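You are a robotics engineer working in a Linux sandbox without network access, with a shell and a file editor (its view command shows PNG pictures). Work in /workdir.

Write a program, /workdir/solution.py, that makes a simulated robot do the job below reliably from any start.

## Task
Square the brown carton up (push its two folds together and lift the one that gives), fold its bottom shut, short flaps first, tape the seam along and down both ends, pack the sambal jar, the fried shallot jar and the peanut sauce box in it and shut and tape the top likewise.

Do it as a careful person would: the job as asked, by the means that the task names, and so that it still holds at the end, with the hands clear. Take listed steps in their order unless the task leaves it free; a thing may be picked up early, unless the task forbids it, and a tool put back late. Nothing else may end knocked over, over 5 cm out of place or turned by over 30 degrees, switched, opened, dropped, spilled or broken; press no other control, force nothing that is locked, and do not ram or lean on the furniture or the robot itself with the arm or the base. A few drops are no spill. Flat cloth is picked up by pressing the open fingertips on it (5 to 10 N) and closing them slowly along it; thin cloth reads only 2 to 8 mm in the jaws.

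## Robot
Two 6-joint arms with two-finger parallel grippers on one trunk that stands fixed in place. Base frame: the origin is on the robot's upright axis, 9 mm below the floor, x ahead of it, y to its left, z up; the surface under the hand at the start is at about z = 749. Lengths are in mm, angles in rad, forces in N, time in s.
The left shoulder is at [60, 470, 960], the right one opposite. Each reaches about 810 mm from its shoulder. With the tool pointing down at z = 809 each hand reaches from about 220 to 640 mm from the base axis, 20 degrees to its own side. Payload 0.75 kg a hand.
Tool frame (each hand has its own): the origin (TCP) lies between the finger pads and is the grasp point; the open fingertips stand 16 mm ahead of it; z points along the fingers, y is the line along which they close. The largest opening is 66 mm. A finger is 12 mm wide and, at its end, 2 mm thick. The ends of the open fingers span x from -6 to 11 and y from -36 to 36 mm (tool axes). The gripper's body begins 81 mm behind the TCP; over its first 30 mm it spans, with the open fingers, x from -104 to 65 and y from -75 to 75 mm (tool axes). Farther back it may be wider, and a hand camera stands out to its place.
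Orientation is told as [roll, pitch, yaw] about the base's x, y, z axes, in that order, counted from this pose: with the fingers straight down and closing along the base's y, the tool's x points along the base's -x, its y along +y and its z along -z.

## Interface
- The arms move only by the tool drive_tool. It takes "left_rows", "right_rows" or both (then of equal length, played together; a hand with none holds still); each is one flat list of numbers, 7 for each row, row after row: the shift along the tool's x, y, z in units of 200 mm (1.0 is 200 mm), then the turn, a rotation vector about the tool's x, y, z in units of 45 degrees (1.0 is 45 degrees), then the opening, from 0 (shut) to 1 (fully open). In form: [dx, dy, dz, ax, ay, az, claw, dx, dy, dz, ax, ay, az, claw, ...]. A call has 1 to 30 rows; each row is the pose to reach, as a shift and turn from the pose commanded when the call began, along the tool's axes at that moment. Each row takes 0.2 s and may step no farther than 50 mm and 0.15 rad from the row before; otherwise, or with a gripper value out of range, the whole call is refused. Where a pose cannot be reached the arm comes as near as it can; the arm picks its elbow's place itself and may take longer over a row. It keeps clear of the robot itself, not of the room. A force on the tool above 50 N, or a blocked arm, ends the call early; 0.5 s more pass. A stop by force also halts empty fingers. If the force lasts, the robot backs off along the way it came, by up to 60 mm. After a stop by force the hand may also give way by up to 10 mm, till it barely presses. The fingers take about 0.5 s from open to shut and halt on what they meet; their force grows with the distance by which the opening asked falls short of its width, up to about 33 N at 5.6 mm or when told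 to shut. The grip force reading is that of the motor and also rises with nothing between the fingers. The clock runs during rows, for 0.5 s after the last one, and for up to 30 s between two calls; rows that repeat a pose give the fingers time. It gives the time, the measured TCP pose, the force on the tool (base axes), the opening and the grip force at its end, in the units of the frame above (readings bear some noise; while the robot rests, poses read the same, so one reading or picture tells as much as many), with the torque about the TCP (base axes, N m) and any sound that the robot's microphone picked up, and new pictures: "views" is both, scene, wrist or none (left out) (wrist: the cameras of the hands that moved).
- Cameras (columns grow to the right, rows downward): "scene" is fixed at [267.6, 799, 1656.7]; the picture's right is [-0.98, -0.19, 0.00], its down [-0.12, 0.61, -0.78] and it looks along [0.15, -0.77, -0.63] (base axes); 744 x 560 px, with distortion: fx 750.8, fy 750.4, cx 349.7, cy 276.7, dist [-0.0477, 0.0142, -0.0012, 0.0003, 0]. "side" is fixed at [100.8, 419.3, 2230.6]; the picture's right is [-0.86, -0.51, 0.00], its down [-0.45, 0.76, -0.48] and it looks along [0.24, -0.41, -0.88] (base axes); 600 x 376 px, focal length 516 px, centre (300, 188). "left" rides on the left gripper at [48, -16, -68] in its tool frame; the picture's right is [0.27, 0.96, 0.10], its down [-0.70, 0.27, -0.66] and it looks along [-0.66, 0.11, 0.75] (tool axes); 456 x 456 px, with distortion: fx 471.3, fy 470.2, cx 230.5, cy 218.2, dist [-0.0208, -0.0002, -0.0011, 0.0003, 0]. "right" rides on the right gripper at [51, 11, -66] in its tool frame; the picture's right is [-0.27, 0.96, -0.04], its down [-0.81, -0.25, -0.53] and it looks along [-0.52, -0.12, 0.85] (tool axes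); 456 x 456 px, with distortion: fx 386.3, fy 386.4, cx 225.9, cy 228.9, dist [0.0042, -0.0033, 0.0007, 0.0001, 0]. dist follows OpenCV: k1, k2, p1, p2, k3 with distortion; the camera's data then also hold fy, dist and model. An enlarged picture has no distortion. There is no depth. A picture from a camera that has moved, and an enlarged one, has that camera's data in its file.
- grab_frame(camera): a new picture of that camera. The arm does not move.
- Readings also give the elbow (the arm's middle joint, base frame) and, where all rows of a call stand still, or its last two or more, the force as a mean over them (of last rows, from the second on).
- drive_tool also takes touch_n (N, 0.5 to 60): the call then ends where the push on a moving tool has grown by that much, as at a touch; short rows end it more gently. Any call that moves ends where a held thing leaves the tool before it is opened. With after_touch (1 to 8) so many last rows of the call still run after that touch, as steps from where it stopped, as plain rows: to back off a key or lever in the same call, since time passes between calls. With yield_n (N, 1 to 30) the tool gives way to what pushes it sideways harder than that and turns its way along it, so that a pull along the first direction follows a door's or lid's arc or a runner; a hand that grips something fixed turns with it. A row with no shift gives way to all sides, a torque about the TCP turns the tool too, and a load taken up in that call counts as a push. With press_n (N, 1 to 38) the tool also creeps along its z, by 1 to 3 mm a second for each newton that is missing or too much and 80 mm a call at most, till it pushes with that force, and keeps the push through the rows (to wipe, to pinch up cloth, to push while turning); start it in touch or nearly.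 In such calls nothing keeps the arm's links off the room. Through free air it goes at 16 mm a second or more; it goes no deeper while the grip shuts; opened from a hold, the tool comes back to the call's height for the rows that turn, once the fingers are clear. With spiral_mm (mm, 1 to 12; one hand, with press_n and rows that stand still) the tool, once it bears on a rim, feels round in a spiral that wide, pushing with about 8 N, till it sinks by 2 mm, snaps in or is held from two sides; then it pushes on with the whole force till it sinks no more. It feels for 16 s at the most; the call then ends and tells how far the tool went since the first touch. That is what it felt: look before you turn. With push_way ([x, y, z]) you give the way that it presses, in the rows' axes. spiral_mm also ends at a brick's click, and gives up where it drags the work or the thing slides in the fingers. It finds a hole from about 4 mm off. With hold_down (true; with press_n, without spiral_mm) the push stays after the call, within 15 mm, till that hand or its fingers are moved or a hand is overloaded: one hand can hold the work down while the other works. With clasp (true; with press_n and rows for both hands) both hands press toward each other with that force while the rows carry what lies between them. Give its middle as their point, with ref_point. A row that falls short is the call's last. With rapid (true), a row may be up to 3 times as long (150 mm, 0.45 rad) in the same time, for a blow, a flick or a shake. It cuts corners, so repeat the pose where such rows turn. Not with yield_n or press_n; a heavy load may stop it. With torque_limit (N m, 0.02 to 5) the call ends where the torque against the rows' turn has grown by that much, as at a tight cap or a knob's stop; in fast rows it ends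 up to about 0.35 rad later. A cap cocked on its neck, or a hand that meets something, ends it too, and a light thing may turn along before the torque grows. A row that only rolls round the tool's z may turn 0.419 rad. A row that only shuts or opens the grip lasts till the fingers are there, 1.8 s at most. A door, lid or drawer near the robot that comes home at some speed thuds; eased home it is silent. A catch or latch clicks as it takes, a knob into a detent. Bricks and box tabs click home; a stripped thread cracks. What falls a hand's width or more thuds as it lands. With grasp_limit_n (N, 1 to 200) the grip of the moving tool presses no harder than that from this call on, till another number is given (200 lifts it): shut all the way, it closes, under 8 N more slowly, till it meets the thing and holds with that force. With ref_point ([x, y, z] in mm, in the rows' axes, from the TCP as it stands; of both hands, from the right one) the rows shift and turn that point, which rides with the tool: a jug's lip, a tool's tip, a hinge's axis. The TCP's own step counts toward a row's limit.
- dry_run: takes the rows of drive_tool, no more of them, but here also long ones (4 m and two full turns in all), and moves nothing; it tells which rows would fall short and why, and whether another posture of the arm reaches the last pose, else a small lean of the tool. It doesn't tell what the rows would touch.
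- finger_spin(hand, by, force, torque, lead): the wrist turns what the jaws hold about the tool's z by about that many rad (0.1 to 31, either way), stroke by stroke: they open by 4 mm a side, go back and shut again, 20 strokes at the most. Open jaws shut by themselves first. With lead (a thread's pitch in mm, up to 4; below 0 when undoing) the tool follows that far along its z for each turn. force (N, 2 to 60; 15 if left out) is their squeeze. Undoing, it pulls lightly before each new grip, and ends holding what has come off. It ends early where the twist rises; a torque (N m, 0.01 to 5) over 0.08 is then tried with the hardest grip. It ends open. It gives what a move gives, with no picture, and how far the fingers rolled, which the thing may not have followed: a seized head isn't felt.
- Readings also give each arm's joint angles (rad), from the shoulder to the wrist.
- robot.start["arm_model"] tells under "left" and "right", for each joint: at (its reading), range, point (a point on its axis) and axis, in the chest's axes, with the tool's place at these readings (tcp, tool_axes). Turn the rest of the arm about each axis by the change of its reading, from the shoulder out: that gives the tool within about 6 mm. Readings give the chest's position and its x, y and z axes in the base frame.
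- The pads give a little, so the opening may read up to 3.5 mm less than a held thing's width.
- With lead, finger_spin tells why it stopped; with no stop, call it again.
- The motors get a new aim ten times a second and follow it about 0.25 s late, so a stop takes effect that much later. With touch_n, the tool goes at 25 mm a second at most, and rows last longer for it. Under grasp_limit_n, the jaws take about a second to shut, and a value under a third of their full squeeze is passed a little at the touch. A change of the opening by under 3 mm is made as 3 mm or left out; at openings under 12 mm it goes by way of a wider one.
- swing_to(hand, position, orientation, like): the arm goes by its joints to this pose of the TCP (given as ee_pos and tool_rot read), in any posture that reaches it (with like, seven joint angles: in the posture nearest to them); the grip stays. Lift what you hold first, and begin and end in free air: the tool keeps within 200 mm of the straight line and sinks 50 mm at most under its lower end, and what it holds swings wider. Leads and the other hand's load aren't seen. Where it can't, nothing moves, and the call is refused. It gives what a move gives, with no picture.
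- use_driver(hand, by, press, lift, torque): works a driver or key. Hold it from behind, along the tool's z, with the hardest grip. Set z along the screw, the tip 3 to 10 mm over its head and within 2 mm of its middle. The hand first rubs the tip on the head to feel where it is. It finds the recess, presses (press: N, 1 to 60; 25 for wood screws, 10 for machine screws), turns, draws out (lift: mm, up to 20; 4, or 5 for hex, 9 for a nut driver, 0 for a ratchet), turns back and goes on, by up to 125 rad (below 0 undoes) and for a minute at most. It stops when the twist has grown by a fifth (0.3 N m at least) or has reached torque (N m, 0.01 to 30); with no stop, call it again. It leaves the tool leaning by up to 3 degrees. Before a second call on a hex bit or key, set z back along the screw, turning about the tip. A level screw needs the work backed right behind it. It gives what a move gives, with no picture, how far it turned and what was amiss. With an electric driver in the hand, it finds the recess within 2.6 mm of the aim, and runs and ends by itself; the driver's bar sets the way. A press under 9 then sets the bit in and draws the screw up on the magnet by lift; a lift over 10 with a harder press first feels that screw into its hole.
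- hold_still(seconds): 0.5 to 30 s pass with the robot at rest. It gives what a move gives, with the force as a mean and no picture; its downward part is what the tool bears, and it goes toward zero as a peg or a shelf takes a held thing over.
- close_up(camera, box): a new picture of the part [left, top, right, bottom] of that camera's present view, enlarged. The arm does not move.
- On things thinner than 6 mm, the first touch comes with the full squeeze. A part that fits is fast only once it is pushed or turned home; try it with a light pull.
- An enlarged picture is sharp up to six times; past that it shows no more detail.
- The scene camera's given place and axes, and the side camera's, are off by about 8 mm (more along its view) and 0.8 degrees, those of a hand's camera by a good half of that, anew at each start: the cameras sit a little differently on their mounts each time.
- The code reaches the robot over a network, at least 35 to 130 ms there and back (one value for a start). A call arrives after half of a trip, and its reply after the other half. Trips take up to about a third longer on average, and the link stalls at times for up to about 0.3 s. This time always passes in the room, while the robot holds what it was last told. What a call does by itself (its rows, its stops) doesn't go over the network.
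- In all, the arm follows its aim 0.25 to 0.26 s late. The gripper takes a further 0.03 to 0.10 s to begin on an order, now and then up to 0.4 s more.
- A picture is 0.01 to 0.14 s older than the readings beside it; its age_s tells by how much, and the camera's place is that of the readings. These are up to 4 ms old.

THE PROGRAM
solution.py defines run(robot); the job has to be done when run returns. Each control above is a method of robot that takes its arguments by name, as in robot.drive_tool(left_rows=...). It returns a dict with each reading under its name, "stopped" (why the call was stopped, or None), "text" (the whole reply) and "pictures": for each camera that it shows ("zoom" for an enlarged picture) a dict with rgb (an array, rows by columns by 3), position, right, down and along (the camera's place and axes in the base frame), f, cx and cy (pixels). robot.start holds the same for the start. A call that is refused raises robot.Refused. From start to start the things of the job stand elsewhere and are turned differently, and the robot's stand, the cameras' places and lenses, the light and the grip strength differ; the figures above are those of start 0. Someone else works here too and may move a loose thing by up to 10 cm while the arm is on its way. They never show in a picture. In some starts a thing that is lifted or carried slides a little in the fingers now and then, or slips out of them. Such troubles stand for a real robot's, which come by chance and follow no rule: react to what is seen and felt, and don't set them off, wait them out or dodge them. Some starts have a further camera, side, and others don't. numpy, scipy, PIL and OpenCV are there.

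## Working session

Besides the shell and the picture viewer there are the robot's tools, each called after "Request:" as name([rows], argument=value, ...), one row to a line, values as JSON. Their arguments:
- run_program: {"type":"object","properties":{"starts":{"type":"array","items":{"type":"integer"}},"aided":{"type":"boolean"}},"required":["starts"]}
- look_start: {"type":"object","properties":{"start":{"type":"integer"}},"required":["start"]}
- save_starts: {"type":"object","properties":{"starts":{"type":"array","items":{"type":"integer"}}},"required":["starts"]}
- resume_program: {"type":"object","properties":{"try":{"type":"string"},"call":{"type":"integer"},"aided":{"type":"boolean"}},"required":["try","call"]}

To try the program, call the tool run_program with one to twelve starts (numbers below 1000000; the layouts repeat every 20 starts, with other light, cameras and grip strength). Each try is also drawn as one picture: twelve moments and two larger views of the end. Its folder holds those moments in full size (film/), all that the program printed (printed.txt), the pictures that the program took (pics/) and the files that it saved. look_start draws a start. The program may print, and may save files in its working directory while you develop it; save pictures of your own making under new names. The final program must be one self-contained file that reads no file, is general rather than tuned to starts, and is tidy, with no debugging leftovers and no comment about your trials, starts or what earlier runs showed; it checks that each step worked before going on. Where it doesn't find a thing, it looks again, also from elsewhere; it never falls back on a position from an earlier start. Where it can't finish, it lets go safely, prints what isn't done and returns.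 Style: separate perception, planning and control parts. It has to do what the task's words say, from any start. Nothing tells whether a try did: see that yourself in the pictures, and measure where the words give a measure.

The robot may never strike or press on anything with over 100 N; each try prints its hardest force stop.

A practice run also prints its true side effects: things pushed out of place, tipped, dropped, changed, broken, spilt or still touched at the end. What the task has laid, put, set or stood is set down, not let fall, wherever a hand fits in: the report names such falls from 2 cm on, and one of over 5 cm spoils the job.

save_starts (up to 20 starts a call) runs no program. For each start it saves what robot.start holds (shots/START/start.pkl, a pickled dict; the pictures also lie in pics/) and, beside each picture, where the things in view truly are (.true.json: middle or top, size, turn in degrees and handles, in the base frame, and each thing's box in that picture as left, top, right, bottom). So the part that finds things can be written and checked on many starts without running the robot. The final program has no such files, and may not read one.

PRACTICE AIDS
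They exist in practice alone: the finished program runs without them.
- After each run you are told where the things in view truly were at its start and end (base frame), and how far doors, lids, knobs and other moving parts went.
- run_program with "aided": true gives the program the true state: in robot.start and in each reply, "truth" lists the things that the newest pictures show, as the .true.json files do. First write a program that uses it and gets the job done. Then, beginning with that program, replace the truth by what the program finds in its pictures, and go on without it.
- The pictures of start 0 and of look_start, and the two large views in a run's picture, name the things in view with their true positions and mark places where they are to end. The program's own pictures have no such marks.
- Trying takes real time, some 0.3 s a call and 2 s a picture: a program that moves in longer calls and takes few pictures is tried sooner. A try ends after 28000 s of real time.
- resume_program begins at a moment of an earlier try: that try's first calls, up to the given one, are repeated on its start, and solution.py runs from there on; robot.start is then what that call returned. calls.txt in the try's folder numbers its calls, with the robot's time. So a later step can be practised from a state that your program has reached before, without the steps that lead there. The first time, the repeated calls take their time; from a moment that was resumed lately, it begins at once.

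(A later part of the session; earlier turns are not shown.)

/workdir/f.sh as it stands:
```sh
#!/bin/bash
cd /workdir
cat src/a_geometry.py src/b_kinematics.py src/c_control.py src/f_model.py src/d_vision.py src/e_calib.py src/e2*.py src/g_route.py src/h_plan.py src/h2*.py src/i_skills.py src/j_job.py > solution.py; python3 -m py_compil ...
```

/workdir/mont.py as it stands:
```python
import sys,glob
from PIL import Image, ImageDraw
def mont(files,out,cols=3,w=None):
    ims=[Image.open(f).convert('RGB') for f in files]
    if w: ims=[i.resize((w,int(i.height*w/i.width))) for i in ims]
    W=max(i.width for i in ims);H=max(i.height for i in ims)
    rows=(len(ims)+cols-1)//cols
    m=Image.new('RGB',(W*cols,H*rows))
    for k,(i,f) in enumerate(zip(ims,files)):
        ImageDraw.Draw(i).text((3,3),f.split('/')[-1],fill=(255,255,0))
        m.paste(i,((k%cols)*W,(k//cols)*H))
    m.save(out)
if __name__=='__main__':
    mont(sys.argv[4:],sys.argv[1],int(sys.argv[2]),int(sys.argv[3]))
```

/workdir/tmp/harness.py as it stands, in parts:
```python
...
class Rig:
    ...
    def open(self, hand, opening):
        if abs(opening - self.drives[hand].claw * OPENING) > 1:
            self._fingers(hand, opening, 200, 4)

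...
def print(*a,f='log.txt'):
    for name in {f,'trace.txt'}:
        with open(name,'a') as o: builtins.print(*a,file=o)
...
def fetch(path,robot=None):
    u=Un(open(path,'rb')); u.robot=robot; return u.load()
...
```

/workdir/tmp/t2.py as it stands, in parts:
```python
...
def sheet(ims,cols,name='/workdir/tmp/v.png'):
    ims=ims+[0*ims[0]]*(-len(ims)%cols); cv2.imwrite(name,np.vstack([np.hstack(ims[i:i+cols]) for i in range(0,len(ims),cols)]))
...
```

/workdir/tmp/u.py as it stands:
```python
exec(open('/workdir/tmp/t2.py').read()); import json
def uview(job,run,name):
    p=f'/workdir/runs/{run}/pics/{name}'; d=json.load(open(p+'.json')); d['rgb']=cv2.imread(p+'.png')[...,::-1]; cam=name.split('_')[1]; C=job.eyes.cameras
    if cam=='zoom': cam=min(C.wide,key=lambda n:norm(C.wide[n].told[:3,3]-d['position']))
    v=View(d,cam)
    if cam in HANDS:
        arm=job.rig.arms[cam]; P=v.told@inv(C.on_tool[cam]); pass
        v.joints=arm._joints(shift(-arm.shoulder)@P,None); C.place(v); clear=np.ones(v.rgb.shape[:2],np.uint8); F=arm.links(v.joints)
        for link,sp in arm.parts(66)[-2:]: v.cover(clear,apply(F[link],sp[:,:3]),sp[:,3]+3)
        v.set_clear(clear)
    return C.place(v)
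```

Request:
run_program(starts=[122,126,131,121,100,117,112,113,114,19], aided=true)

```text
start 122: the program ran to its end; ended at 1433 s after 726 calls; force stops 0; side effects: none; picture: runs/085_start122/film.png
truly, at the start (base frame, mm): brown carton middle [350.0, -175.0, 737.0], turned -85.0 degrees; sambal jar middle [372.0, 133.0, 772.0], turned -78.0 degrees; brown carton inside top [308.0, -178.0, 809.0], turned -85.0 degrees; fried shallot jar middle [344.0, 40.0, 772.0], turned -111.0 degrees; peanut sauce box middle [462.0, 79.0, 755.0], turned 114.0 degrees; brown carton back wall middle [361.0, -314.0, 746.0], turned to 178.0 degrees (shut 90.0, open 0.0); brown carton back top flap middle [445.0, -308.0, 746.0], turned to 0.0 degrees (shut 90.0, open 0.0); brown carton right wall middle [364.0, -345.0, 740.0], turned to 2.0 degrees (shut 90.0, open 0.0); brown carton right top flap middle [444.0, -338.0, 740.0], turned to -0.0 degrees (shut 90.0, open 0.0); brown carton back bottom flap middle [278.0, -321.0, 746.0], turned to 0.0 degrees (shut 90.0, open 0.0); brown carton left wall middle [348.0, -145.0, 744.0], turned to 2.0 degrees (shut 90.0, open 0.0); brown carton front top flap middle [434.0, -168.0, 737.0], turned to 0.0 degrees (shut 90.0, open 0.0); brown carton right bottom flap middle [284.0, -351.0, 740.0], turned to -0.0 degrees (shut 90.0, open 0.0); brown carton left top flap middle [428.0, -139.0, 744.0], turned to 0.0 degrees (shut 90.0, open 0.0); brown carton left bottom flap middle [268.0, -151.0, 744.0], turned to 0.0 degrees (shut 90.0, open 0.0); brown carton front bottom flap middle [267.0, -182.0, 737.0], turned to 0.0 degrees (shut 90.0, open 0.0)
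truly, at the end (base frame, mm): brown carton middle [487.0, 15.0, 786.0], turned -88.0 degrees; sambal jar middle [401.0, -58.0, 780.0], turned -178.0 degrees; brown carton inside top [415.0, 12.0, 743.0], turned -88.0 degrees; fried shallot jar middle [396.0, 81.0, 780.0], turned 37.0 degrees; peanut sauce box middle [406.0, 12.0, 758.0], turned 2.0 degrees; red tape gun middle [331.0, -581.0, 765.0], turned 26.0 degrees
truly, parts that move: brown carton back wall turns from 90 (shut) to 0 (open) degrees: 178 at the start, 46.2 to 178 on the way, 90.3 at the end; brown carton back top flap turns from 90 (shut) to 0 (open) degrees: 0 at the start, -102.9 to 90.4 on the way, 90.2 at the end; brown carton right wall turns from 90 (shut) to 0 (open) degrees: 2 at the start, 2 to 133.8 on the way, 89.7 at the end; brown carton right top flap turns from 90 (shut) to 0 (open) degrees: -0 at the start, -0 to 98.9 on the way, 89.9 at the end; brown carton back bottom flap turns from 90 (shut) to 0 (open) degrees: 0 at the start, 0 to 90.3 on the way, 90 at the end; brown carton left wall turns from 90 (shut) to 0 (open) degrees: 2 at the start, 2 to 133.8 on the way, 89.7 at the end; brown carton front top flap turns from 90 (shut) to 0 (open) degrees: 0 at the start, -0.7 to 90.3 on the way, 90.2 at the end; brown carton right bottom flap turns from 90 (shut) to 0 (open) degrees: -0 at the start, -0 to 99 on the way, 89.7 at the end

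start 126: the program ran to its end; ended at 1416 s after 705 calls; force stops 0; side effects: none; picture: runs/085_start126/film.png
truly, at the start (base frame, mm): brown carton middle [421.0, -303.0, 733.0], turned -120.0 degrees; sambal jar middle [389.0, 61.0, 768.0], turned -95.0 degrees; brown carton inside top [384.0, -282.0, 805.0], turned -120.0 degrees; fried shallot jar middle [373.0, -49.0, 768.0], turned -75.0 degrees; peanut sauce box middle [512.0, -50.0, 751.0], turned 99.0 degrees; brown carton back bottom flap middle [278.0, -382.0, 742.0], turned to 0.0 degrees (shut 90.0, open 0.0); brown carton back wall middle [350.0, -424.0, 742.0], turned to 178.0 degrees (shut 90.0, open 0.0); brown carton left bottom flap middle [366.0, -237.0, 739.0], turned to 0.0 degrees (shut 90.0, open 0.0); brown carton front bottom flap middle [348.0, -261.0, 733.0], turned to 0.0 degrees (shut 90.0, open 0.0); brown carton left wall middle [436.0, -277.0, 739.0], turned to 2.0 degrees (shut 90.0, open 0.0); brown carton right bottom flap middle [266.0, -410.0, 735.0], turned to -0.0 degrees (shut 90.0, open 0.0); brown carton right wall middle [335.0, -450.0, 735.0], turned to 2.0 degrees (shut 90.0, open 0.0); brown carton back top flap middle [423.0, -466.0, 742.0], turned to 0.0 degrees (shut 90.0, open 0.0); brown carton left top flap middle [505.0, -317.0, 739.0], turned to 0.0 degrees (shut 90.0, open 0.0); brown carton front top flap middle [493.0, -345.0, 733.0], turned to 0.0 degrees (shut 90.0, open 0.0); brown carton right top flap middle [404.0, -490.0, 735.0], turned to -0.0 degrees (shut 90.0, open 0.0)
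truly, at the end (base frame, mm): brown carton middle [475.0, -29.0, 781.0], turned -64.0 degrees; sambal jar middle [424.0, -129.0, 775.0], turned -139.0 degrees; brown carton inside top [410.0, -60.0, 739.0], turned -64.0 degrees; fried shallot jar middle [366.0, -7.0, 775.0], turned 100.0 degrees; peanut sauce box middle [401.0, -65.0, 754.0], turned 26.0 degrees; red tape gun middle [346.0, -710.0, 760.0], turned -49.0 degrees
truly, parts that move: brown carton back bottom flap turns from 90 (shut) to 0 (open) degrees: 0 at the start, 0 to 90.3 on the way, 90 at the end; brown carton back wall turns from 90 (shut) to 0 (open) degrees: 178 at the start, 45.5 to 178 on the way, 90.2 at the end; brown carton left bottom flap turns from 90 (shut) to 0 (open) degrees: 0 at the start, 0 to 99.3 on the way, 89.7 at the end; brown carton front bottom flap turns from 90 (shut) to 0 (open) degrees: 0 at the start, 0 to 90.3 on the way, 90 at the end; brown carton left wall turns from 90 (shut) to 0 (open) degrees: 2 at the start, 2 to 134.5 on the way, 89.8 at the end; brown carton right bottom flap turns from 90 (shut) to 0 (open) degrees: -0 at the start, -0 to 99 on the way, 89.7 at the end; brown carton right wall turns from 90 (shut) to 0 (open) degrees: 2 at the start, 2 to 134.5 on the way, 89.8 at the end; brown carton back top flap turns from 90 (shut) to 0 (open) degrees: 0 at the start, -103.8 to 90.4 on the way, 90.2 at the end

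start 131: the program ran to its end; ended at 1360 s after 678 calls; force stops 0; side effects: none; picture: runs/085_start131/film.png
truly, at the start (base frame, mm): brown carton middle [401.0, -71.0, 749.0], turned -68.0 degrees; sambal jar middle [391.0, 219.0, 785.0], turned -80.0 degrees; brown carton inside top [362.0, -87.0, 821.0], turned -68.0 degrees; fried shallot jar middle [372.0, 146.0, 785.0], turned -81.0 degrees; peanut sauce box middle [507.0, 186.0, 768.0], turned 49.0 degrees; brown carton left bottom flap middle [316.0, -73.0, 756.0], turned to 0.0 degrees (shut 90.0, open 0.0); brown carton front bottom flap middle [324.0, -102.0, 749.0], turned to 0.0 degrees (shut 90.0, open 0.0); brown carton left wall middle [390.0, -43.0, 756.0], turned to 2.0 degrees (shut 90.0, open 0.0); brown carton left top flap middle [464.0, -13.0, 756.0], turned to 0.0 degrees (shut 90.0, open 0.0); brown carton back bottom flap middle [376.0, -232.0, 758.0], turned to 0.0 degrees (shut 90.0, open 0.0); brown carton front top flap middle [479.0, -40.0, 749.0], turned to 0.0 degrees (shut 90.0, open 0.0); brown carton back wall middle [453.0, -201.0, 758.0], turned to 178.0 degrees (shut 90.0, open 0.0); brown carton back top flap middle [531.0, -170.0, 758.0], turned to 0.0 degrees (shut 90.0, open 0.0)
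truly, at the end (base frame, mm): brown carton middle [477.0, -27.0, 797.0], turned -64.0 degrees; sambal jar middle [429.0, -131.0, 792.0], turned -105.0 degrees; brown carton inside top [412.0, -58.0, 755.0], turned -64.0 degrees; fried shallot jar middle [369.0, -3.0, 792.0], turned 80.0 degrees; peanut sauce box middle [401.0, -63.0, 772.0], turned -154.0 degrees; red tape gun middle [528.0, -503.0, 777.0], turned -1.0 degrees
truly, parts that move: brown carton left bottom flap turns from 90 (shut) to 0 (open) degrees: 0 at the start, 0 to 99.5 on the way, 89.7 at the end; brown carton front bottom flap turns from 90 (shut) to 0 (open) degrees: 0 at the start, 0 to 90.4 on the way, 90 at the end; brown carton left wall turns from 90 (shut) to 0 (open) degrees: 2 at the start, 2 to 135 on the way, 89.9 at the end; brown carton left top flap turns from 90 (shut) to 0 (open) degrees: 0 at the start, 0 to 99.5 on the way, 89.9 at the end; brown carton back bottom flap turns from 90 (shut) to 0 (open) degrees: 0 at the start, 0 to 90.3 on the way, 90 at the end; brown carton front top flap turns from 90 (shut) to 0 (open) degrees: 0 at the start, -0.9 to 90.3 on the way, 90.2 at the end; brown carton back wall turns from 90 (shut) to 0 (open) degrees: 178 at the start, 45 to 178 on the way, 90.1 at the end; brown carton back top flap turns from 90 (shut) to 0 (open) degrees: 0 at the start, -103.2 to 90.4 on the way, 90.2 at the end

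start 121: the program ran to its end; ended at 1424 s after 683 calls; force stops 0; side effects: none; picture: runs/085_start121/film.png
truly, at the start (base frame, mm): brown carton middle [431.0, -157.0, 732.0], turned -104.0 degrees; sambal jar middle [399.0, 157.0, 767.0], turned -88.0 degrees; brown carton inside top [390.0, -147.0, 804.0], turned -104.0 degrees; fried shallot jar middle [419.0, 230.0, 767.0], turned -68.0 degrees; peanut sauce box middle [544.0, 101.0, 750.0], turned 100.0 degrees; brown carton back bottom flap middle [317.0, -273.0, 741.0], turned to 0.0 degrees (shut 90.0, open 0.0); brown carton left bottom flap middle [361.0, -109.0, 738.0], turned to 0.0 degrees (shut 90.0, open 0.0); brown carton front bottom flap middle [350.0, -137.0, 732.0], turned to 0.0 degrees (shut 90.0, open 0.0); brown carton left wall middle [438.0, -128.0, 738.0], turned to 2.0 degrees (shut 90.0, open 0.0); brown carton back wall middle [398.0, -293.0, 741.0], turned to 178.0 degrees (shut 90.0, open 0.0); brown carton left top flap middle [516.0, -146.0, 738.0], turned to 0.0 degrees (shut 90.0, open 0.0); brown carton back top flap middle [480.0, -313.0, 741.0], turned to 0.0 degrees (shut 90.0, open 0.0); brown carton front top flap middle [513.0, -177.0, 732.0], turned to 0.0 degrees (shut 90.0, open 0.0)
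truly, at the end (base frame, mm): brown carton middle [475.0, -27.0, 780.0], turned -64.0 degrees; sambal jar middle [428.0, -133.0, 774.0], turned -109.0 degrees; brown carton inside top [411.0, -58.0, 738.0], turned -64.0 degrees; fried shallot jar middle [369.0, -9.0, 774.0], turned 111.0 degrees; peanut sauce box middle [400.0, -65.0, 754.0], turned 26.0 degrees; red tape gun middle [537.0, -556.0, 759.0], turned 57.0 degrees
truly, parts that move: brown carton back bottom flap turns from 90 (shut) to 0 (open) degrees: 0 at the start, 0 to 90.3 on the way, 90 at the end; brown carton left bottom flap turns from 90 (shut) to 0 (open) degrees: 0 at the start, 0 to 99 on the way, 89.7 at the end; brown carton front bottom flap turns from 90 (shut) to 0 (open) degrees: 0 at the start, 0 to 90.3 on the way, 90 at the end; brown carton left wall turns from 90 (shut) to 0 (open) degrees: 2 at the start, 2 to 133.9 on the way, 89.8 at the end; brown carton back wall turns from 90 (shut) to 0 (open) degrees: 178 at the start, 46.1 to 178 on the way, 90.2 at the end; brown carton left top flap turns from 90 (shut) to 0 (open) degrees: 0 at the start, 0 to 98.8 on the way, 89.9 at the end; brown carton back top flap turns from 90 (shut) to 0 (open) degrees: 0 at the start, -104.3 to 90.4 on the way, 90.2 at the end; brown carton front top flap turns from 90 (shut) to 0 (open) degrees: 0 at the start, -0.7 to 90.3 on the way, 90.2 at the end

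start 100: the program ran to its end; ended at 1193 s after 553 calls; force stops 0; side effects: none; picture: runs/085_start100/film.png
truly, at the start (base frame, mm): sambal jar middle [459.0, 84.0, 785.0], turned -77.0 degrees; brown carton inside top [431.0, -209.0, 822.0], turned -113.0 degrees; fried shallot jar middle [437.0, -5.0, 785.0], turned -99.0 degrees; peanut sauce box middle [567.0, 11.0, 768.0], turned -53.0 degrees; brown carton back bottom flap middle [338.0, -321.0, 759.0], turned to 0.0 degrees (shut 90.0, open 0.0); brown carton right bottom flap middle [330.0, -351.0, 753.0], turned to -0.0 degrees (shut 90.0, open 0.0); brown carton back wall middle [415.0, -354.0, 759.0], turned to 178.0 degrees (shut 90.0, open 0.0); brown carton right wall middle [403.0, -382.0, 753.0], turned to 2.0 degrees (shut 90.0, open 0.0); brown carton front bottom flap middle [393.0, -193.0, 750.0], turned to 0.0 degrees (shut 90.0, open 0.0); brown carton left bottom flap middle [408.0, -166.0, 757.0], turned to 0.0 degrees (shut 90.0, open 0.0); brown carton back top flap middle [492.0, -387.0, 759.0], turned to 0.0 degrees (shut 90.0, open 0.0); brown carton left wall middle [482.0, -198.0, 757.0], turned to 2.0 degrees (shut 90.0, open 0.0); brown carton right top flap middle [477.0, -413.0, 753.0], turned to -0.0 degrees (shut 90.0, open 0.0); brown carton front top flap middle [547.0, -258.0, 750.0], turned to 0.0 degrees (shut 90.0, open 0.0); brown carton left top flap middle [555.0, -229.0, 757.0], turned to 0.0 degrees (shut 90.0, open 0.0); red tape gun middle [495.0, -620.0, 778.0], turned 52.0 degrees
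truly, at the end (base frame, mm): brown carton middle [484.0, 18.0, 798.0], turned -88.0 degrees; sambal jar middle [574.0, 245.0, 776.0], turned 15.0 degrees; brown carton inside top [413.0, 15.0, 756.0], turned -88.0 degrees; fried shallot jar middle [560.0, 323.0, 785.0], turned -66.0 degrees; peanut sauce box middle [403.0, 13.0, 771.0], turned -178.0 degrees; brown carton right top flap middle [417.0, -87.0, 878.0], turned to 0.0 degrees (shut 90.0, open 0.0); brown carton back top flap middle [310.0, 10.0, 864.0], turned to -60.7 degrees (shut 90.0, open 0.0); brown carton right wall middle [417.0, -87.0, 798.0], turned to 89.8 degrees (shut 90.0, open 0.0); brown carton front top flap middle [485.0, 18.0, 882.0], turned to -0.3 degrees (shut 90.0, open 0.0); brown carton back wall middle [341.0, 12.0, 798.0], turned to 90.2 degrees (shut 90.0, open 0.0); brown carton right bottom flap middle [415.0, -51.0, 754.0], turned to 89.7 degrees (shut 90.0, open 0.0); brown carton left top flap middle [408.0, 116.0, 878.0], turned to 0.0 degrees (shut 90.0, open 0.0); brown carton back bottom flap middle [377.0, 13.0, 750.0], turned to 90.1 degrees (shut 90.0, open 0.0); brown carton front bottom flap middle [449.0, 16.0, 750.0], turned to 90.1 degrees (shut 90.0, open 0.0); brown carton left wall middle [408.0, 116.0, 798.0], turned to 89.8 degrees (shut 90.0, open 0.0)
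truly, parts that move: brown carton back bottom flap turns from 90 (shut) to 0 (open) degrees: 0 at the start, 0 to 90.3 on the way, 90.1 at the end; brown carton right bottom flap turns from 90 (shut) to 0 (open) degrees: -0 at the start, -0 to 99 on the way, 89.7 at the end; brown carton back wall turns from 90 (shut) to 0 (open) degrees: 178 at the start, 45 to 178 on the way, 90.2 at the end; brown carton right wall turns from 90 (shut) to 0 (open) degrees: 2 at the start, 2 to 135 on the way, 89.8 at the end; brown carton front bottom flap turns from 90 (shut) to 0 (open) degrees: 0 at the start, 0 to 90.3 on the way, 90.1 at the end; brown carton left bottom flap turns from 90 (shut) to 0 (open) degrees: 0 at the start, 0 to 99 on the way, 89.7 at the end; brown carton back top flap turns from 90 (shut) to 0 (open) degrees: 0 at the start, -102.6 to 2 on the way, -60.7 at the end; brown carton left wall turns from 90 (shut) to 0 (open) degrees: 2 at the start, 2 to 135 on the way, 89.8 at the end

start 117: the program ran to its end; ended at 1387 s after 695 calls; force stops 0; side effects: none; picture: runs/085_start117/film.png
truly, at the start (base frame, mm): brown carton middle [378.0, -187.0, 740.0], turned -95.0 degrees; sambal jar middle [343.0, 73.0, 775.0], turned -76.0 degrees; brown carton inside top [336.0, -183.0, 811.0], turned -95.0 degrees; fried shallot jar middle [319.0, -8.0, 775.0], turned -98.0 degrees; peanut sauce box middle [469.0, 96.0, 759.0], turned -124.0 degrees; brown carton back wall middle [365.0, -327.0, 748.0], turned to 178.0 degrees (shut 90.0, open 0.0); brown carton back top flap middle [449.0, -334.0, 748.0], turned to 0.0 degrees (shut 90.0, open 0.0); brown carton right wall middle [363.0, -357.0, 742.0], turned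 to 2.0 degrees (shut 90.0, open 0.0); brown carton right top flap middle [442.0, -364.0, 742.0], turned to -0.0 degrees (shut 90.0, open 0.0); brown carton back bottom flap middle [282.0, -319.0, 748.0], turned to 0.0 degrees (shut 90.0, open 0.0); brown carton right bottom flap middle [283.0, -349.0, 742.0], turned to -0.0 degrees (shut 90.0, open 0.0); brown carton front top flap middle [462.0, -195.0, 740.0], turned to 0.0 degrees (shut 90.0, open 0.0); brown carton left wall middle [381.0, -157.0, 746.0], turned to 2.0 degrees (shut 90.0, open 0.0); brown carton left bottom flap middle [301.0, -150.0, 746.0], turned to 0.0 degrees (shut 90.0, open 0.0); brown carton left top flap middle [461.0, -165.0, 746.0], turned to 0.0 degrees (shut 90.0, open 0.0); brown carton front bottom flap middle [295.0, -180.0, 740.0], turned to 0.0 degrees (shut 90.0, open 0.0)
truly, at the end (base frame, mm): brown carton middle [481.0, -22.0, 788.0], turned -64.0 degrees; sambal jar middle [431.0, -125.0, 782.0], turned -145.0 degrees; fried shallot jar middle [370.0, -2.0, 782.0], turned 76.0 degrees; peanut sauce box middle [408.0, -59.0, 762.0], turned -153.0 degrees; red tape gun middle [404.0, -616.0, 767.0], turned 9.0 degrees
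truly, parts that move: brown carton back wall turns from 90 (shut) to 0 (open) degrees: 178 at the start, 45 to 178 on the way, 90.2 at the end; brown carton back top flap turns from 90 (shut) to 0 (open) degrees: 0 at the start, -105 to 90.4 on the way, 90.2 at the end; brown carton right wall turns from 90 (shut) to 0 (open) degrees: 2 at the start, 2 to 135 on the way, 89.8 at the end; brown carton right top flap turns from 90 (shut) to 0 (open) degrees: -0 at the start, -0 to 99.2 on the way, 89.9 at the end; brown carton back bottom flap turns from 90 (shut) to 0 (open) degrees: 0 at the start, 0 to 90.3 on the way, 90 at the end; brown carton right bottom flap turns from 90 (shut) to 0 (open) degrees: -0 at the start, -0 to 99.3 on the way, 89.7 at the end; brown carton front top flap turns from 90 (shut) to 0 (open) degrees: 0 at the start, -1.6 to 90.3 on the way, 90.2 at the end; brown carton left wall turns from 90 (shut) to 0 (open) degrees: 2 at the start, 2 to 135 on the way, 89.8 at the end

start 112: the program ran to its end; ended at 1584 s after 746 calls; force stops 0; side effects: none; picture: runs/085_start112/film.png
truly, at the start (base frame, mm): brown carton middle [336.0, -326.0, 740.0], turned -97.0 degrees; sambal jar middle [313.0, -93.0, 774.0], turned -83.0 degrees; brown carton inside top [294.0, -321.0, 812.0], turned -97.0 degrees; fried shallot jar middle [337.0, 57.0, 774.0], turned -127.0 degrees; peanut sauce box middle [454.0, -33.0, 759.0], turned -122.0 degrees; brown carton left wall middle [339.0, -296.0, 746.0], turned to 2.0 degrees (shut 90.0, open 0.0); brown carton left bottom flap middle [260.0, -287.0, 746.0], turned to 0.0 degrees (shut 90.0, open 0.0); brown carton front bottom flap middle [253.0, -316.0,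 740.0], turned to 0.0 degrees (shut 90.0, open 0.0); brown carton left top flap middle [419.0, -305.0, 746.0], turned to 0.0 degrees (shut 90.0, open 0.0); brown carton back wall middle [320.0, -465.0, 749.0], turned to 178.0 degrees (shut 90.0, open 0.0); brown carton back bottom flap middle [237.0, -455.0, 749.0], turned to 0.0 degrees (shut 90.0, open 0.0); brown carton front top flap middle [419.0, -336.0, 740.0], turned to 0.0 degrees (shut 90.0, open 0.0); brown carton right wall middle [316.0, -495.0, 742.0], turned to 2.0 degrees (shut 90.0, open 0.0); brown carton right bottom flap middle [237.0, -486.0, 742.0], turned to -0.0 degrees (shut 90.0, open 0.0); brown carton back top flap middle [403.0, -475.0, 749.0], turned to 0.0 degrees (shut 90.0, open 0.0); brown carton right top flap middle [396.0, -504.0, 742.0], turned to -0.0 degrees (shut 90.0, open 0.0)
truly, at the end (base frame, mm): brown carton middle [490.0, 16.0, 788.0], turned -88.0 degrees; brown carton inside top [418.0, 14.0, 746.0], turned -88.0 degrees; fried shallot jar middle [401.0, 78.0, 782.0], turned 21.0 degrees; peanut sauce box middle [408.0, 15.0, 762.0], turned -178.0 degrees; red tape gun middle [306.0, -755.0, 767.0], turned 32.0 degrees
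truly, parts that move: brown carton left wall turns from 90 (shut) to 0 (open) degrees: 2 at the start, 2 to 135 on the way, 89.8 at the end; brown carton left bottom flap turns from 90 (shut) to 0 (open) degrees: 0 at the start, 0 to 99 on the way, 89.7 at the end; brown carton front bottom flap turns from 90 (shut) to 0 (open) degrees: 0 at the start, 0 to 90.3 on the way, 90 at the end; brown carton left top flap turns from 90 (shut) to 0 (open) degrees: 0 at the start, -0.9 to 99.3 on the way, 89.9 at the end; brown carton back wall turns from 90 (shut) to 0 (open) degrees: 178 at the start, 45 to 178 on the way, 90.2 at the end; brown carton back bottom flap turns from 90 (shut) to 0 (open) degrees: 0 at the start, 0 to 90.3 on the way, 90 at the end; brown carton front top flap turns from 90 (shut) to 0 (open) degrees: 0 at the start, -1.9 to 90.3 on the way, 90.3 at the end; brown carton right wall turns from 90 (shut) to 0 (open) degrees: 2 at the start, 2 to 135 on the way, 89.8 at the end

start 113: the program ran to its end; ended at 1460 s after 734 calls; force stops 0; side effects: none; picture: runs/085_start113/film.png
truly, at the start (base frame, mm): brown carton middle [448.0, -126.0, 748.0], turned -114.0 degrees; sambal jar middle [492.0, 226.0, 784.0], turned -111.0 degrees; brown carton inside top [409.0, -108.0, 819.0], turned -114.0 degrees; fried shallot jar middle [443.0, 150.0, 784.0], turned -112.0 degrees; peanut sauce box middle [613.0, 175.0, 767.0], turned -124.0 degrees; brown carton left bottom flap middle [387.0, -65.0, 754.0], turned to 0.0 degrees (shut 90.0, open 0.0); brown carton front bottom flap middle [371.0, -91.0, 748.0], turned to 0.0 degrees (shut 90.0, open 0.0); brown carton back bottom flap middle [313.0, -218.0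, 756.0], turned to 0.0 degrees (shut 90.0, open 0.0); brown carton left wall middle [460.0, -98.0, 754.0], turned to 2.0 degrees (shut 90.0, open 0.0); brown carton back wall middle [390.0, -253.0, 756.0], turned to 178.0 degrees (shut 90.0, open 0.0); brown carton left top flap middle [533.0, -131.0, 754.0], turned to 0.0 degrees (shut 90.0, open 0.0); brown carton front top flap middle [524.0, -160.0, 748.0], turned to 0.0 degrees (shut 90.0, open 0.0); brown carton back top flap middle [466.0, -288.0, 756.0], turned to 0.0 degrees (shut 90.0, open 0.0); red tape gun middle [440.0, -474.0, 775.0], turned 24.0 degrees
truly, at the end (base frame, mm): brown carton middle [495.0, 14.0, 796.0], turned -88.0 degrees; sambal jar middle [411.0, -59.0, 791.0], turned 162.0 degrees; brown carton inside top [423.0, 12.0, 754.0], turned -88.0 degrees; fried shallot jar middle [408.0, 73.0, 791.0], turned 27.0 degrees; peanut sauce box middle [414.0, 11.0, 771.0], turned -178.0 degrees; red tape gun middle [440.0, -475.0, 775.0], turned 24.0 degrees
truly, parts that move: brown carton left bottom flap turns from 90 (shut) to 0 (open) degrees: 0 at the start, 0 to 99.2 on the way, 89.7 at the end; brown carton front bottom flap turns from 90 (shut) to 0 (open) degrees: 0 at the start, 0 to 90.3 on the way, 90 at the end; brown carton back bottom flap turns from 90 (shut) to 0 (open) degrees: 0 at the start, 0 to 90.3 on the way, 90 at the end; brown carton left wall turns from 90 (shut) to 0 (open) degrees: 2 at the start, 2 to 135 on the way, 89.9 at the end; brown carton back wall turns from 90 (shut) to 0 (open) degrees: 178 at the start, 45 to 178 on the way, 90.1 at the end; brown carton left top flap turns from 90 (shut) to 0 (open) degrees: 0 at the start, -0.8 to 97.8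 on the way, 89.9 at the end; brown carton front top flap turns from 90 (shut) to 0 (open) degrees: 0 at the start, -1 to 90.3 on the way, 90.2 at the end; brown carton back top flap turns from 90 (shut) to 0 (open) degrees: 0 at the start, -105.3 to 90.4 on the way, 90.2 at the end

start 114: the program ran to its end; ended at 1477 s after 768 calls; force stops 0; side effects: none; picture: runs/085_start114/film.png
truly, at the start (base frame, mm): brown carton middle [390.0, -155.0, 745.0], turned 3.0 degrees; sambal jar middle [391.0, 184.0, 779.0], turned -125.0 degrees; brown carton inside top [393.0, -198.0, 816.0], turned 3.0 degrees; fried shallot jar middle [335.0, 94.0, 779.0], turned -96.0 degrees; peanut sauce box middle [435.0, 120.0, 764.0], turned -151.0 degrees; brown carton left wall middle [360.0, -157.0, 751.0], turned to 2.0 degrees (shut 90.0, open 0.0); brown carton left top flap middle [356.0, -77.0, 751.0], turned to 0.0 degrees (shut 90.0, open 0.0); brown carton left bottom flap middle [365.0, -237.0, 751.0], turned to 0.0 degrees (shut 90.0, open 0.0); brown carton front top flap middle [386.0, -72.0, 745.0], turned to 0.0 degrees (shut 90.0, open 0.0); brown carton front bottom flap middle [395.0, -239.0, 745.0], turned to 0.0 degrees (shut 90.0, open 0.0); brown carton back wall middle [530.0, -148.0, 753.0], turned to 178.0 degrees (shut 90.0, open 0.0); brown carton back top flap middle [525.0, -64.0, 753.0], turned to 0.0 degrees (shut 90.0, open 0.0); brown carton back bottom flap middle [535.0, -231.0, 753.0], turned to 0.0 degrees (shut 90.0, open 0.0); brown carton right top flap middle [556.0, -66.0, 747.0], turned to -0.0 degrees (shut 90.0, open 0.0)
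truly, at the end (base frame, mm): brown carton middle [492.0, 13.0, 793.0], turned -88.0 degrees; sambal jar middle [405.0, -57.0, 786.0], turned 129.0 degrees; fried shallot jar middle [402.0, 77.0, 786.0], turned 49.0 degrees; peanut sauce box middle [413.0, 11.0, 767.0], turned 2.0 degrees; red tape gun middle [366.0, -540.0, 772.0], turned 52.0 degrees
truly, parts that move: brown carton left wall turns from 90 (shut) to 0 (open) degrees: 2 at the start, 2 to 135 on the way, 89.7 at the end; brown carton left top flap turns from 90 (shut) to 0 (open) degrees: 0 at the start, 0 to 98.6 on the way, 89.9 at the end; brown carton left bottom flap turns from 90 (shut) to 0 (open) degrees: 0 at the start, 0 to 98.5 on the way, 89.7 at the end; brown carton front top flap turns from 90 (shut) to 0 (open) degrees: 0 at the start, -2.1 to 90.3 on the way, 90.2 at the end; brown carton front bottom flap turns from 90 (shut) to 0 (open) degrees: 0 at the start, 0 to 90.3 on the way, 90 at the end; brown carton back wall turns from 90 (shut) to 0 (open) degrees: 178 at the start, 45 to 178 on the way, 90.3 at the end; brown carton back top flap turns from 90 (shut) to 0 (open) degrees: 0 at the start, -106 to 90.4 on the way, 90.2 at the end; brown carton back bottom flap turns from 90 (shut) to 0 (open) degrees: 0 at the start, 0 to 90.3 on the way, 90 at the end

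start 19: the program ran to its end; ended at 1508 s after 727 calls; force stops 0; side effects: none; picture: runs/085_start19/film.png
truly, at the start (base frame, mm): sambal jar middle [417.0, 41.0, 788.0], turned -106.0 degrees; brown carton inside top [407.0, -98.0, 822.0], turned -111.0 degrees; fried shallot jar middle [451.0, 157.0, 788.0], turned -108.0 degrees; peanut sauce box middle [528.0, 61.0, 768.0], turned 139.0 degrees; brown carton left bottom flap middle [383.0, -56.0, 756.0], turned to 0.0 degrees (shut 90.0, open 0.0); brown carton front bottom flap middle [368.0, -83.0, 750.0], turned to 0.0 degrees (shut 90.0, open 0.0); brown carton left wall middle [457.0, -85.0, 756.0], turned to 2.0 degrees (shut 90.0, open 0.0); brown carton back bottom flap middle [318.0, -214.0, 759.0], turned to 0.0 degrees (shut 90.0, open 0.0); brown carton right bottom flap middle [311.0, -243.0, 752.0], turned to -0.0 degrees (shut 90.0, open 0.0); brown carton left top flap middle [532.0, -114.0, 756.0], turned to 0.0 degrees (shut 90.0, open 0.0); brown carton back wall middle [396.0, -244.0, 759.0], turned to 178.0 degrees (shut 90.0, open 0.0); brown carton front top flap middle [525.0, -143.0, 750.0], turned to 0.0 degrees (shut 90.0, open 0.0); brown carton right wall middle [386.0, -272.0, 752.0], turned to 2.0 degrees (shut 90.0, open 0.0); brown carton back top flap middle [475.0, -274.0, 759.0], turned to 0.0 degrees (shut 90.0, open 0.0); brown carton right top flap middle [460.0, -301.0, 752.0], turned to -0.0 degrees (shut 90.0, open 0.0)
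truly, at the end (base frame, mm): brown carton middle [478.0, -25.0, 798.0], turned -64.0 degrees; sambal jar middle [429.0, -127.0, 795.0], turned -124.0 degrees; brown carton inside top [414.0, -56.0, 756.0], turned -64.0 degrees; fried shallot jar middle [374.0, -8.0, 795.0], turned 50.0 degrees; peanut sauce box middle [403.0, -62.0, 771.0], turned 26.0 degrees; red tape gun middle [426.0, -535.0, 777.0], turned -54.0 degrees
truly, parts that move: brown carton left bottom flap turns from 90 (shut) to 0 (open) degrees: 0 at the start, 0 to 99.4 on the way, 89.7 at the end; brown carton front bottom flap turns from 90 (shut) to 0 (open) degrees: 0 at the start, 0 to 90.3 on the way, 90 at the end; brown carton left wall turns from 90 (shut) to 0 (open) degrees: 2 at the start, 2 to 135 on the way, 89.8 at the end; brown carton back bottom flap turns from 90 (shut) to 0 (open) degrees: 0 at the start, 0 to 90.3 on the way, 90 at the end; brown carton right bottom flap turns from 90 (shut) to 0 (open) degrees: -0 at the start, -0 to 99 on the way, 89.7 at the end; brown carton left top flap turns from 90 (shut) to 0 (open) degrees: 0 at the start, 0 to 95.4 on the way, 89.9 at the end; brown carton back wall turns from 90 (shut) to 0 (open) degrees: 178 at the start, 45 to 178 on the way, 90.2 at the end; brown carton front top flap turns from 90 (shut) to 0 (open) degrees: 0 at the start, -0.6 to 90.3 on the way, 90.2 at the end
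```

```bash
cd /workdir; ./f.sh; for d in runs/085_*; do echo "== $d"; grep -h "Trying\|FAILED\|rips\|calibrated" $d/log.txt | sed 's/\(tape [0-9]*s\).*rips/\1 rips/' | cut -c1-130; done; echo; tail -22 runs/085_start100/log.txt | cut -c1-330; tail -12 runs/085_start100/see.txt
```

```text
== runs/085_start100
calibrated 15 15 (6,0,-1)
Trying to square the carton up: the carton does not get to its place
336-442 tape 320s rips 15 snaps 1
Trying to pack the jars and the box: stopped in row 8 (left hand): the held thing left the tool; the commanded pose is now the mea
492-552 pack the jars and the box FAILED Trouble('the sambal jar or the fried shallot jar is not to be seen') [('review', 2367), (
== runs/085_start112
calibrated 17 17 (0,2,1)
Trying to tape its bottom: stopped in row 16 (right hand): the held thing left the tool; the commanded pose is now the measured on
255-374 tape 388s rips 16 snaps 1
594-703 tape 348s rips 16 snaps 1
== runs/085_start113
calibrated 16 17 (-5,3,-2)
270-373 tape 305s rips 18 snaps 1
Trying to pack the jars and the box: stopped in row 5 (left hand): the held thing left the tool; the commanded pose is now the mea
592-691 tape 333s rips 16 snaps 1
== runs/085_start114
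calibrated 17 17 (0,2,-1)
262-374 tape 336s rips 16 snaps 1
Trying to stand it upright: the left hand cannot reach its work
611-725 tape 354s rips 16 snaps 1
== runs/085_start117
calibrated 15 15 (-6,-3,1)
Trying to tape its bottom: stopped in row 16 (right hand): the held thing left the tool; the commanded pose is now the measured on
260-395 tape 373s rips 16 snaps 1
587-693 tape 345s rips 17 snaps 1
== runs/085_start121
calibrated 17 17 (0,-1,0)
269-377 tape 333s rips 16 snaps 1
572-681 tape 370s rips 17 snaps 1
== runs/085_start122
calibrated 17 17 (3,2,0)
252-359 tape 307s rips 16 snaps 1
Trying to tape its top: stopped in row 12 (right hand): the held thing left the tool; the commanded pose is now the measured one
556-684 tape 385s rips 16 snaps 1
== runs/085_start126
calibrated 8 17 (-65,-117,2)
calibrated 20 20 (4,3,-1)
307-416 tape 306s rips 16 snaps 1
592-703 tape 358s rips 16 snaps 1
== runs/085_start131
calibrated 18 18 (1,1,0)
266-372 tape 316s rips 17 snaps 1
563-676 tape 369s rips 17 snaps 1
== runs/085_start19
calibrated 17 17 (-1,0,1)
Trying to set the goods aside: stopped in row 6 (left hand): the held thing left the tool; the commanded pose is now the measured 
272-379 tape 315s rips 16 snaps 1
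Trying to pack the jars and the box: stopped in row 6 (left hand): the held thing left the tool; the commanded pose is now the mea
Trying to pack the jars and the box: stopped in row 6 (left hand): the held thing left the tool; the commanded pose is now the mea
Trying to pack the jars and the box: the fried shallot jar is not where it was
624-725 tape 353s rips 17 snaps 1

calibrated 15 15 (6,0,-1)
0-59 survey 173s   
59-121 set_goods_aside 139s   
  @179 [('bring_carton', 2975)] C(442,-56,822) y-99 t90 s88 f(0,0,0,0)
Trying to square the carton up: the carton does not get to its place
121-243 square_up 357s C(433,-48,822) y-93 t90 s-2 f(0,0,0,0)  
243-267 turn_bottom_up 64s C(414,18,868) y-87 t0 s3 f(0,0,0,0)  
267-336 fold 207s C(413,10,868) y-87 t0 s0 f(87,52,87,52)  
336-442 tape 320s C(405,-60,868) y-63 t0 s0 f(90,90,90,90)  rips 15 snaps 1
442-466 turn_upright 78s C(414,16,798) y-88 t0 s0 f(0,1,0,1)  
466-492 open_up 80s C(412,15,798) y-88 t0 s0 f(0,0,0,-61)  
  !! 531 ['heard: thud', 'stopped in row 8 (left hand): the held thing left the tool; the commanded pose is now the measured one']
  @531 [('carry', 2479), ('move', 549), ('play', 533)] C(412,15,798) y-88 t0 s0 f(0,0,0,-61)
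Trying to pack the jars and the box: stopped in row 8 (left hand): the held thing left the tool; the commanded pose is now the measured one
492-552 pack the jars and the box FAILED Trouble('the sambal jar or the fried shallot jar is not to be seen') [('review', 2367), ('find_goods', 2315), ('find_jars', 2329), ('_search', 2248), ('require', 38)] C(413,15,798) y-88 t0 s0 f(0,0,0,-61)
  [515] find_near lc Good 0.74 ['(1,1)'] 0s
  [520] find_carton lrc list 0.73 ['e(1,0,1) y-0 s-0 f(0,0,0,0)'] 6s
  [528] find_near l Good 0.71 ['(2,1)'] 0s
  [542] find_carton lrc list 0.74 ['e(1,0,1) y-0 s-0 f(0,0,0,0)'] 5s
  [545] find_jars lc ndar 0.74 ['(1,-1)'] 1s
  [545] find_jars lc ndar 0.74 ['(1,-1)'] 8s
  [548] find_jars lc ndar 0.74 ['(0,-3)'] 1s
  [548] find_jars lc ndar 0.74 ['(0,-3)'] 7s
  [550] find_jars ll ndar 0.74 ['(2,0)'] 1s
  [550] find_jars ll ndar 0.74 ['(2,0)'] 9s
  [552] find_jars ll ndar 0.74 ['(2,-1)'] 1s
  [552] find_jars ll ndar 0.74 ['(2,-1)'] 7s
```

```bash
cd /workdir; P=runs/085_start100/pics; F=$(ls $P/*.png | sort -t/ -k4 -n | awk -F/ '{split($4,a,"_"); if (a[1]+0>=529 && a[1]+0<=554) print}'); echo $F | tr ' ' '\n' | wc -l; python3 mont.py tmp/v.png 4 420 $(echo $F | tr ' ' '\n' | sed -n '1p;5,11p')
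```

```text
4
```

View /workdir/tmp/v.png

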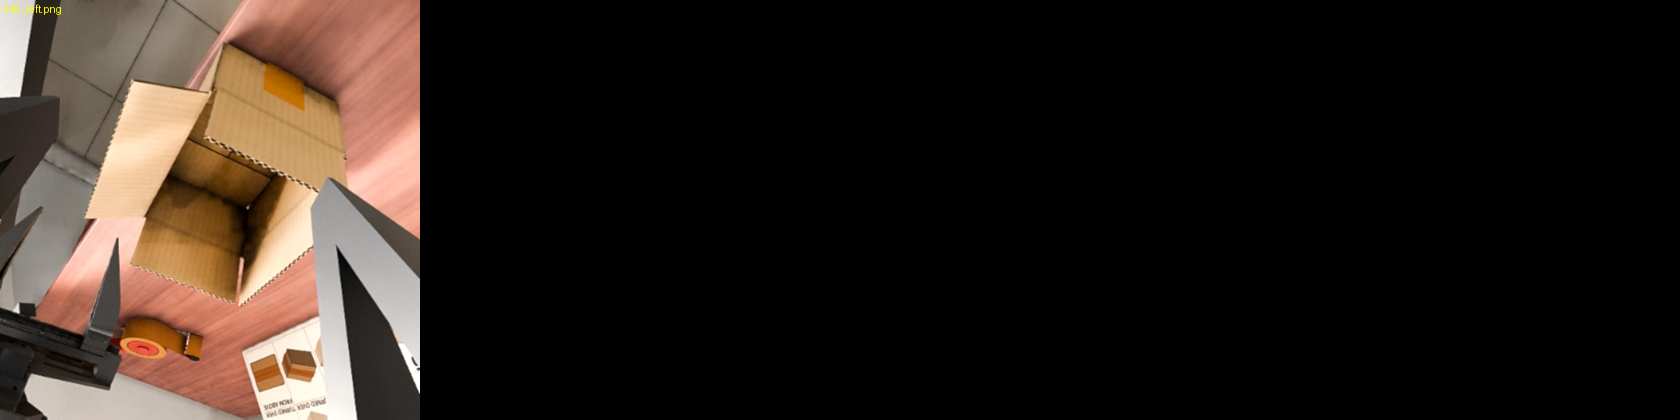

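```bash
cd /workdir && ls runs/085_start100/see5[3-9]*; cat > tmp/r13.py <<'E'
exec(open('/workdir/tmp/rp.py').read())
ims=[]
for n in (545,548,552):
    d=fetch(f'/workdir/runs/085_start100/see{n}_jars.pkl'); print(d['truth']['sambal jar'])
    for v in d['views']:
        im=v.rgb[...,::-1].copy(); im[v.room<=0]//=2; ims.append(cv2.resize(im,(480,int(480*im.shape[0]/im.shape[1]))))
        ims[-1]=np.pad(ims[-1],((0,480-len(ims[-1])),(0,0),(0,0)))
sheet(ims,3)
E
python3 tmp/r13.py
```

```text
runs/085_start100/see542_carton.pkl
runs/085_start100/see545_jars.pkl
runs/085_start100/see548_jars.pkl
runs/085_start100/see550_jars.pkl
runs/085_start100/see552_jars.pkl
{'name': 'sambal jar', 'centre': [574.0, 245.0, 776.0], 'size': [56.0, 56.0, 72.0], 'yaw': 15.0, 'tilt': 90, 'foot_top_z': [741.0, 812.0], 'n': 545}
{'name': 'sambal jar', 'centre': [574.0, 245.0, 776.0], 'size': [56.0, 56.0, 72.0], 'yaw': 15.0, 'tilt': 90, 'foot_top_z': [741.0, 812.0], 'n': 548}
{'name': 'sambal jar', 'centre': [574.0, 245.0, 776.0], 'size': [56.0, 56.0, 72.0], 'yaw': 15.0, 'tilt': 90, 'foot_top_z': [741.0, 812.0], 'n': 552}
```

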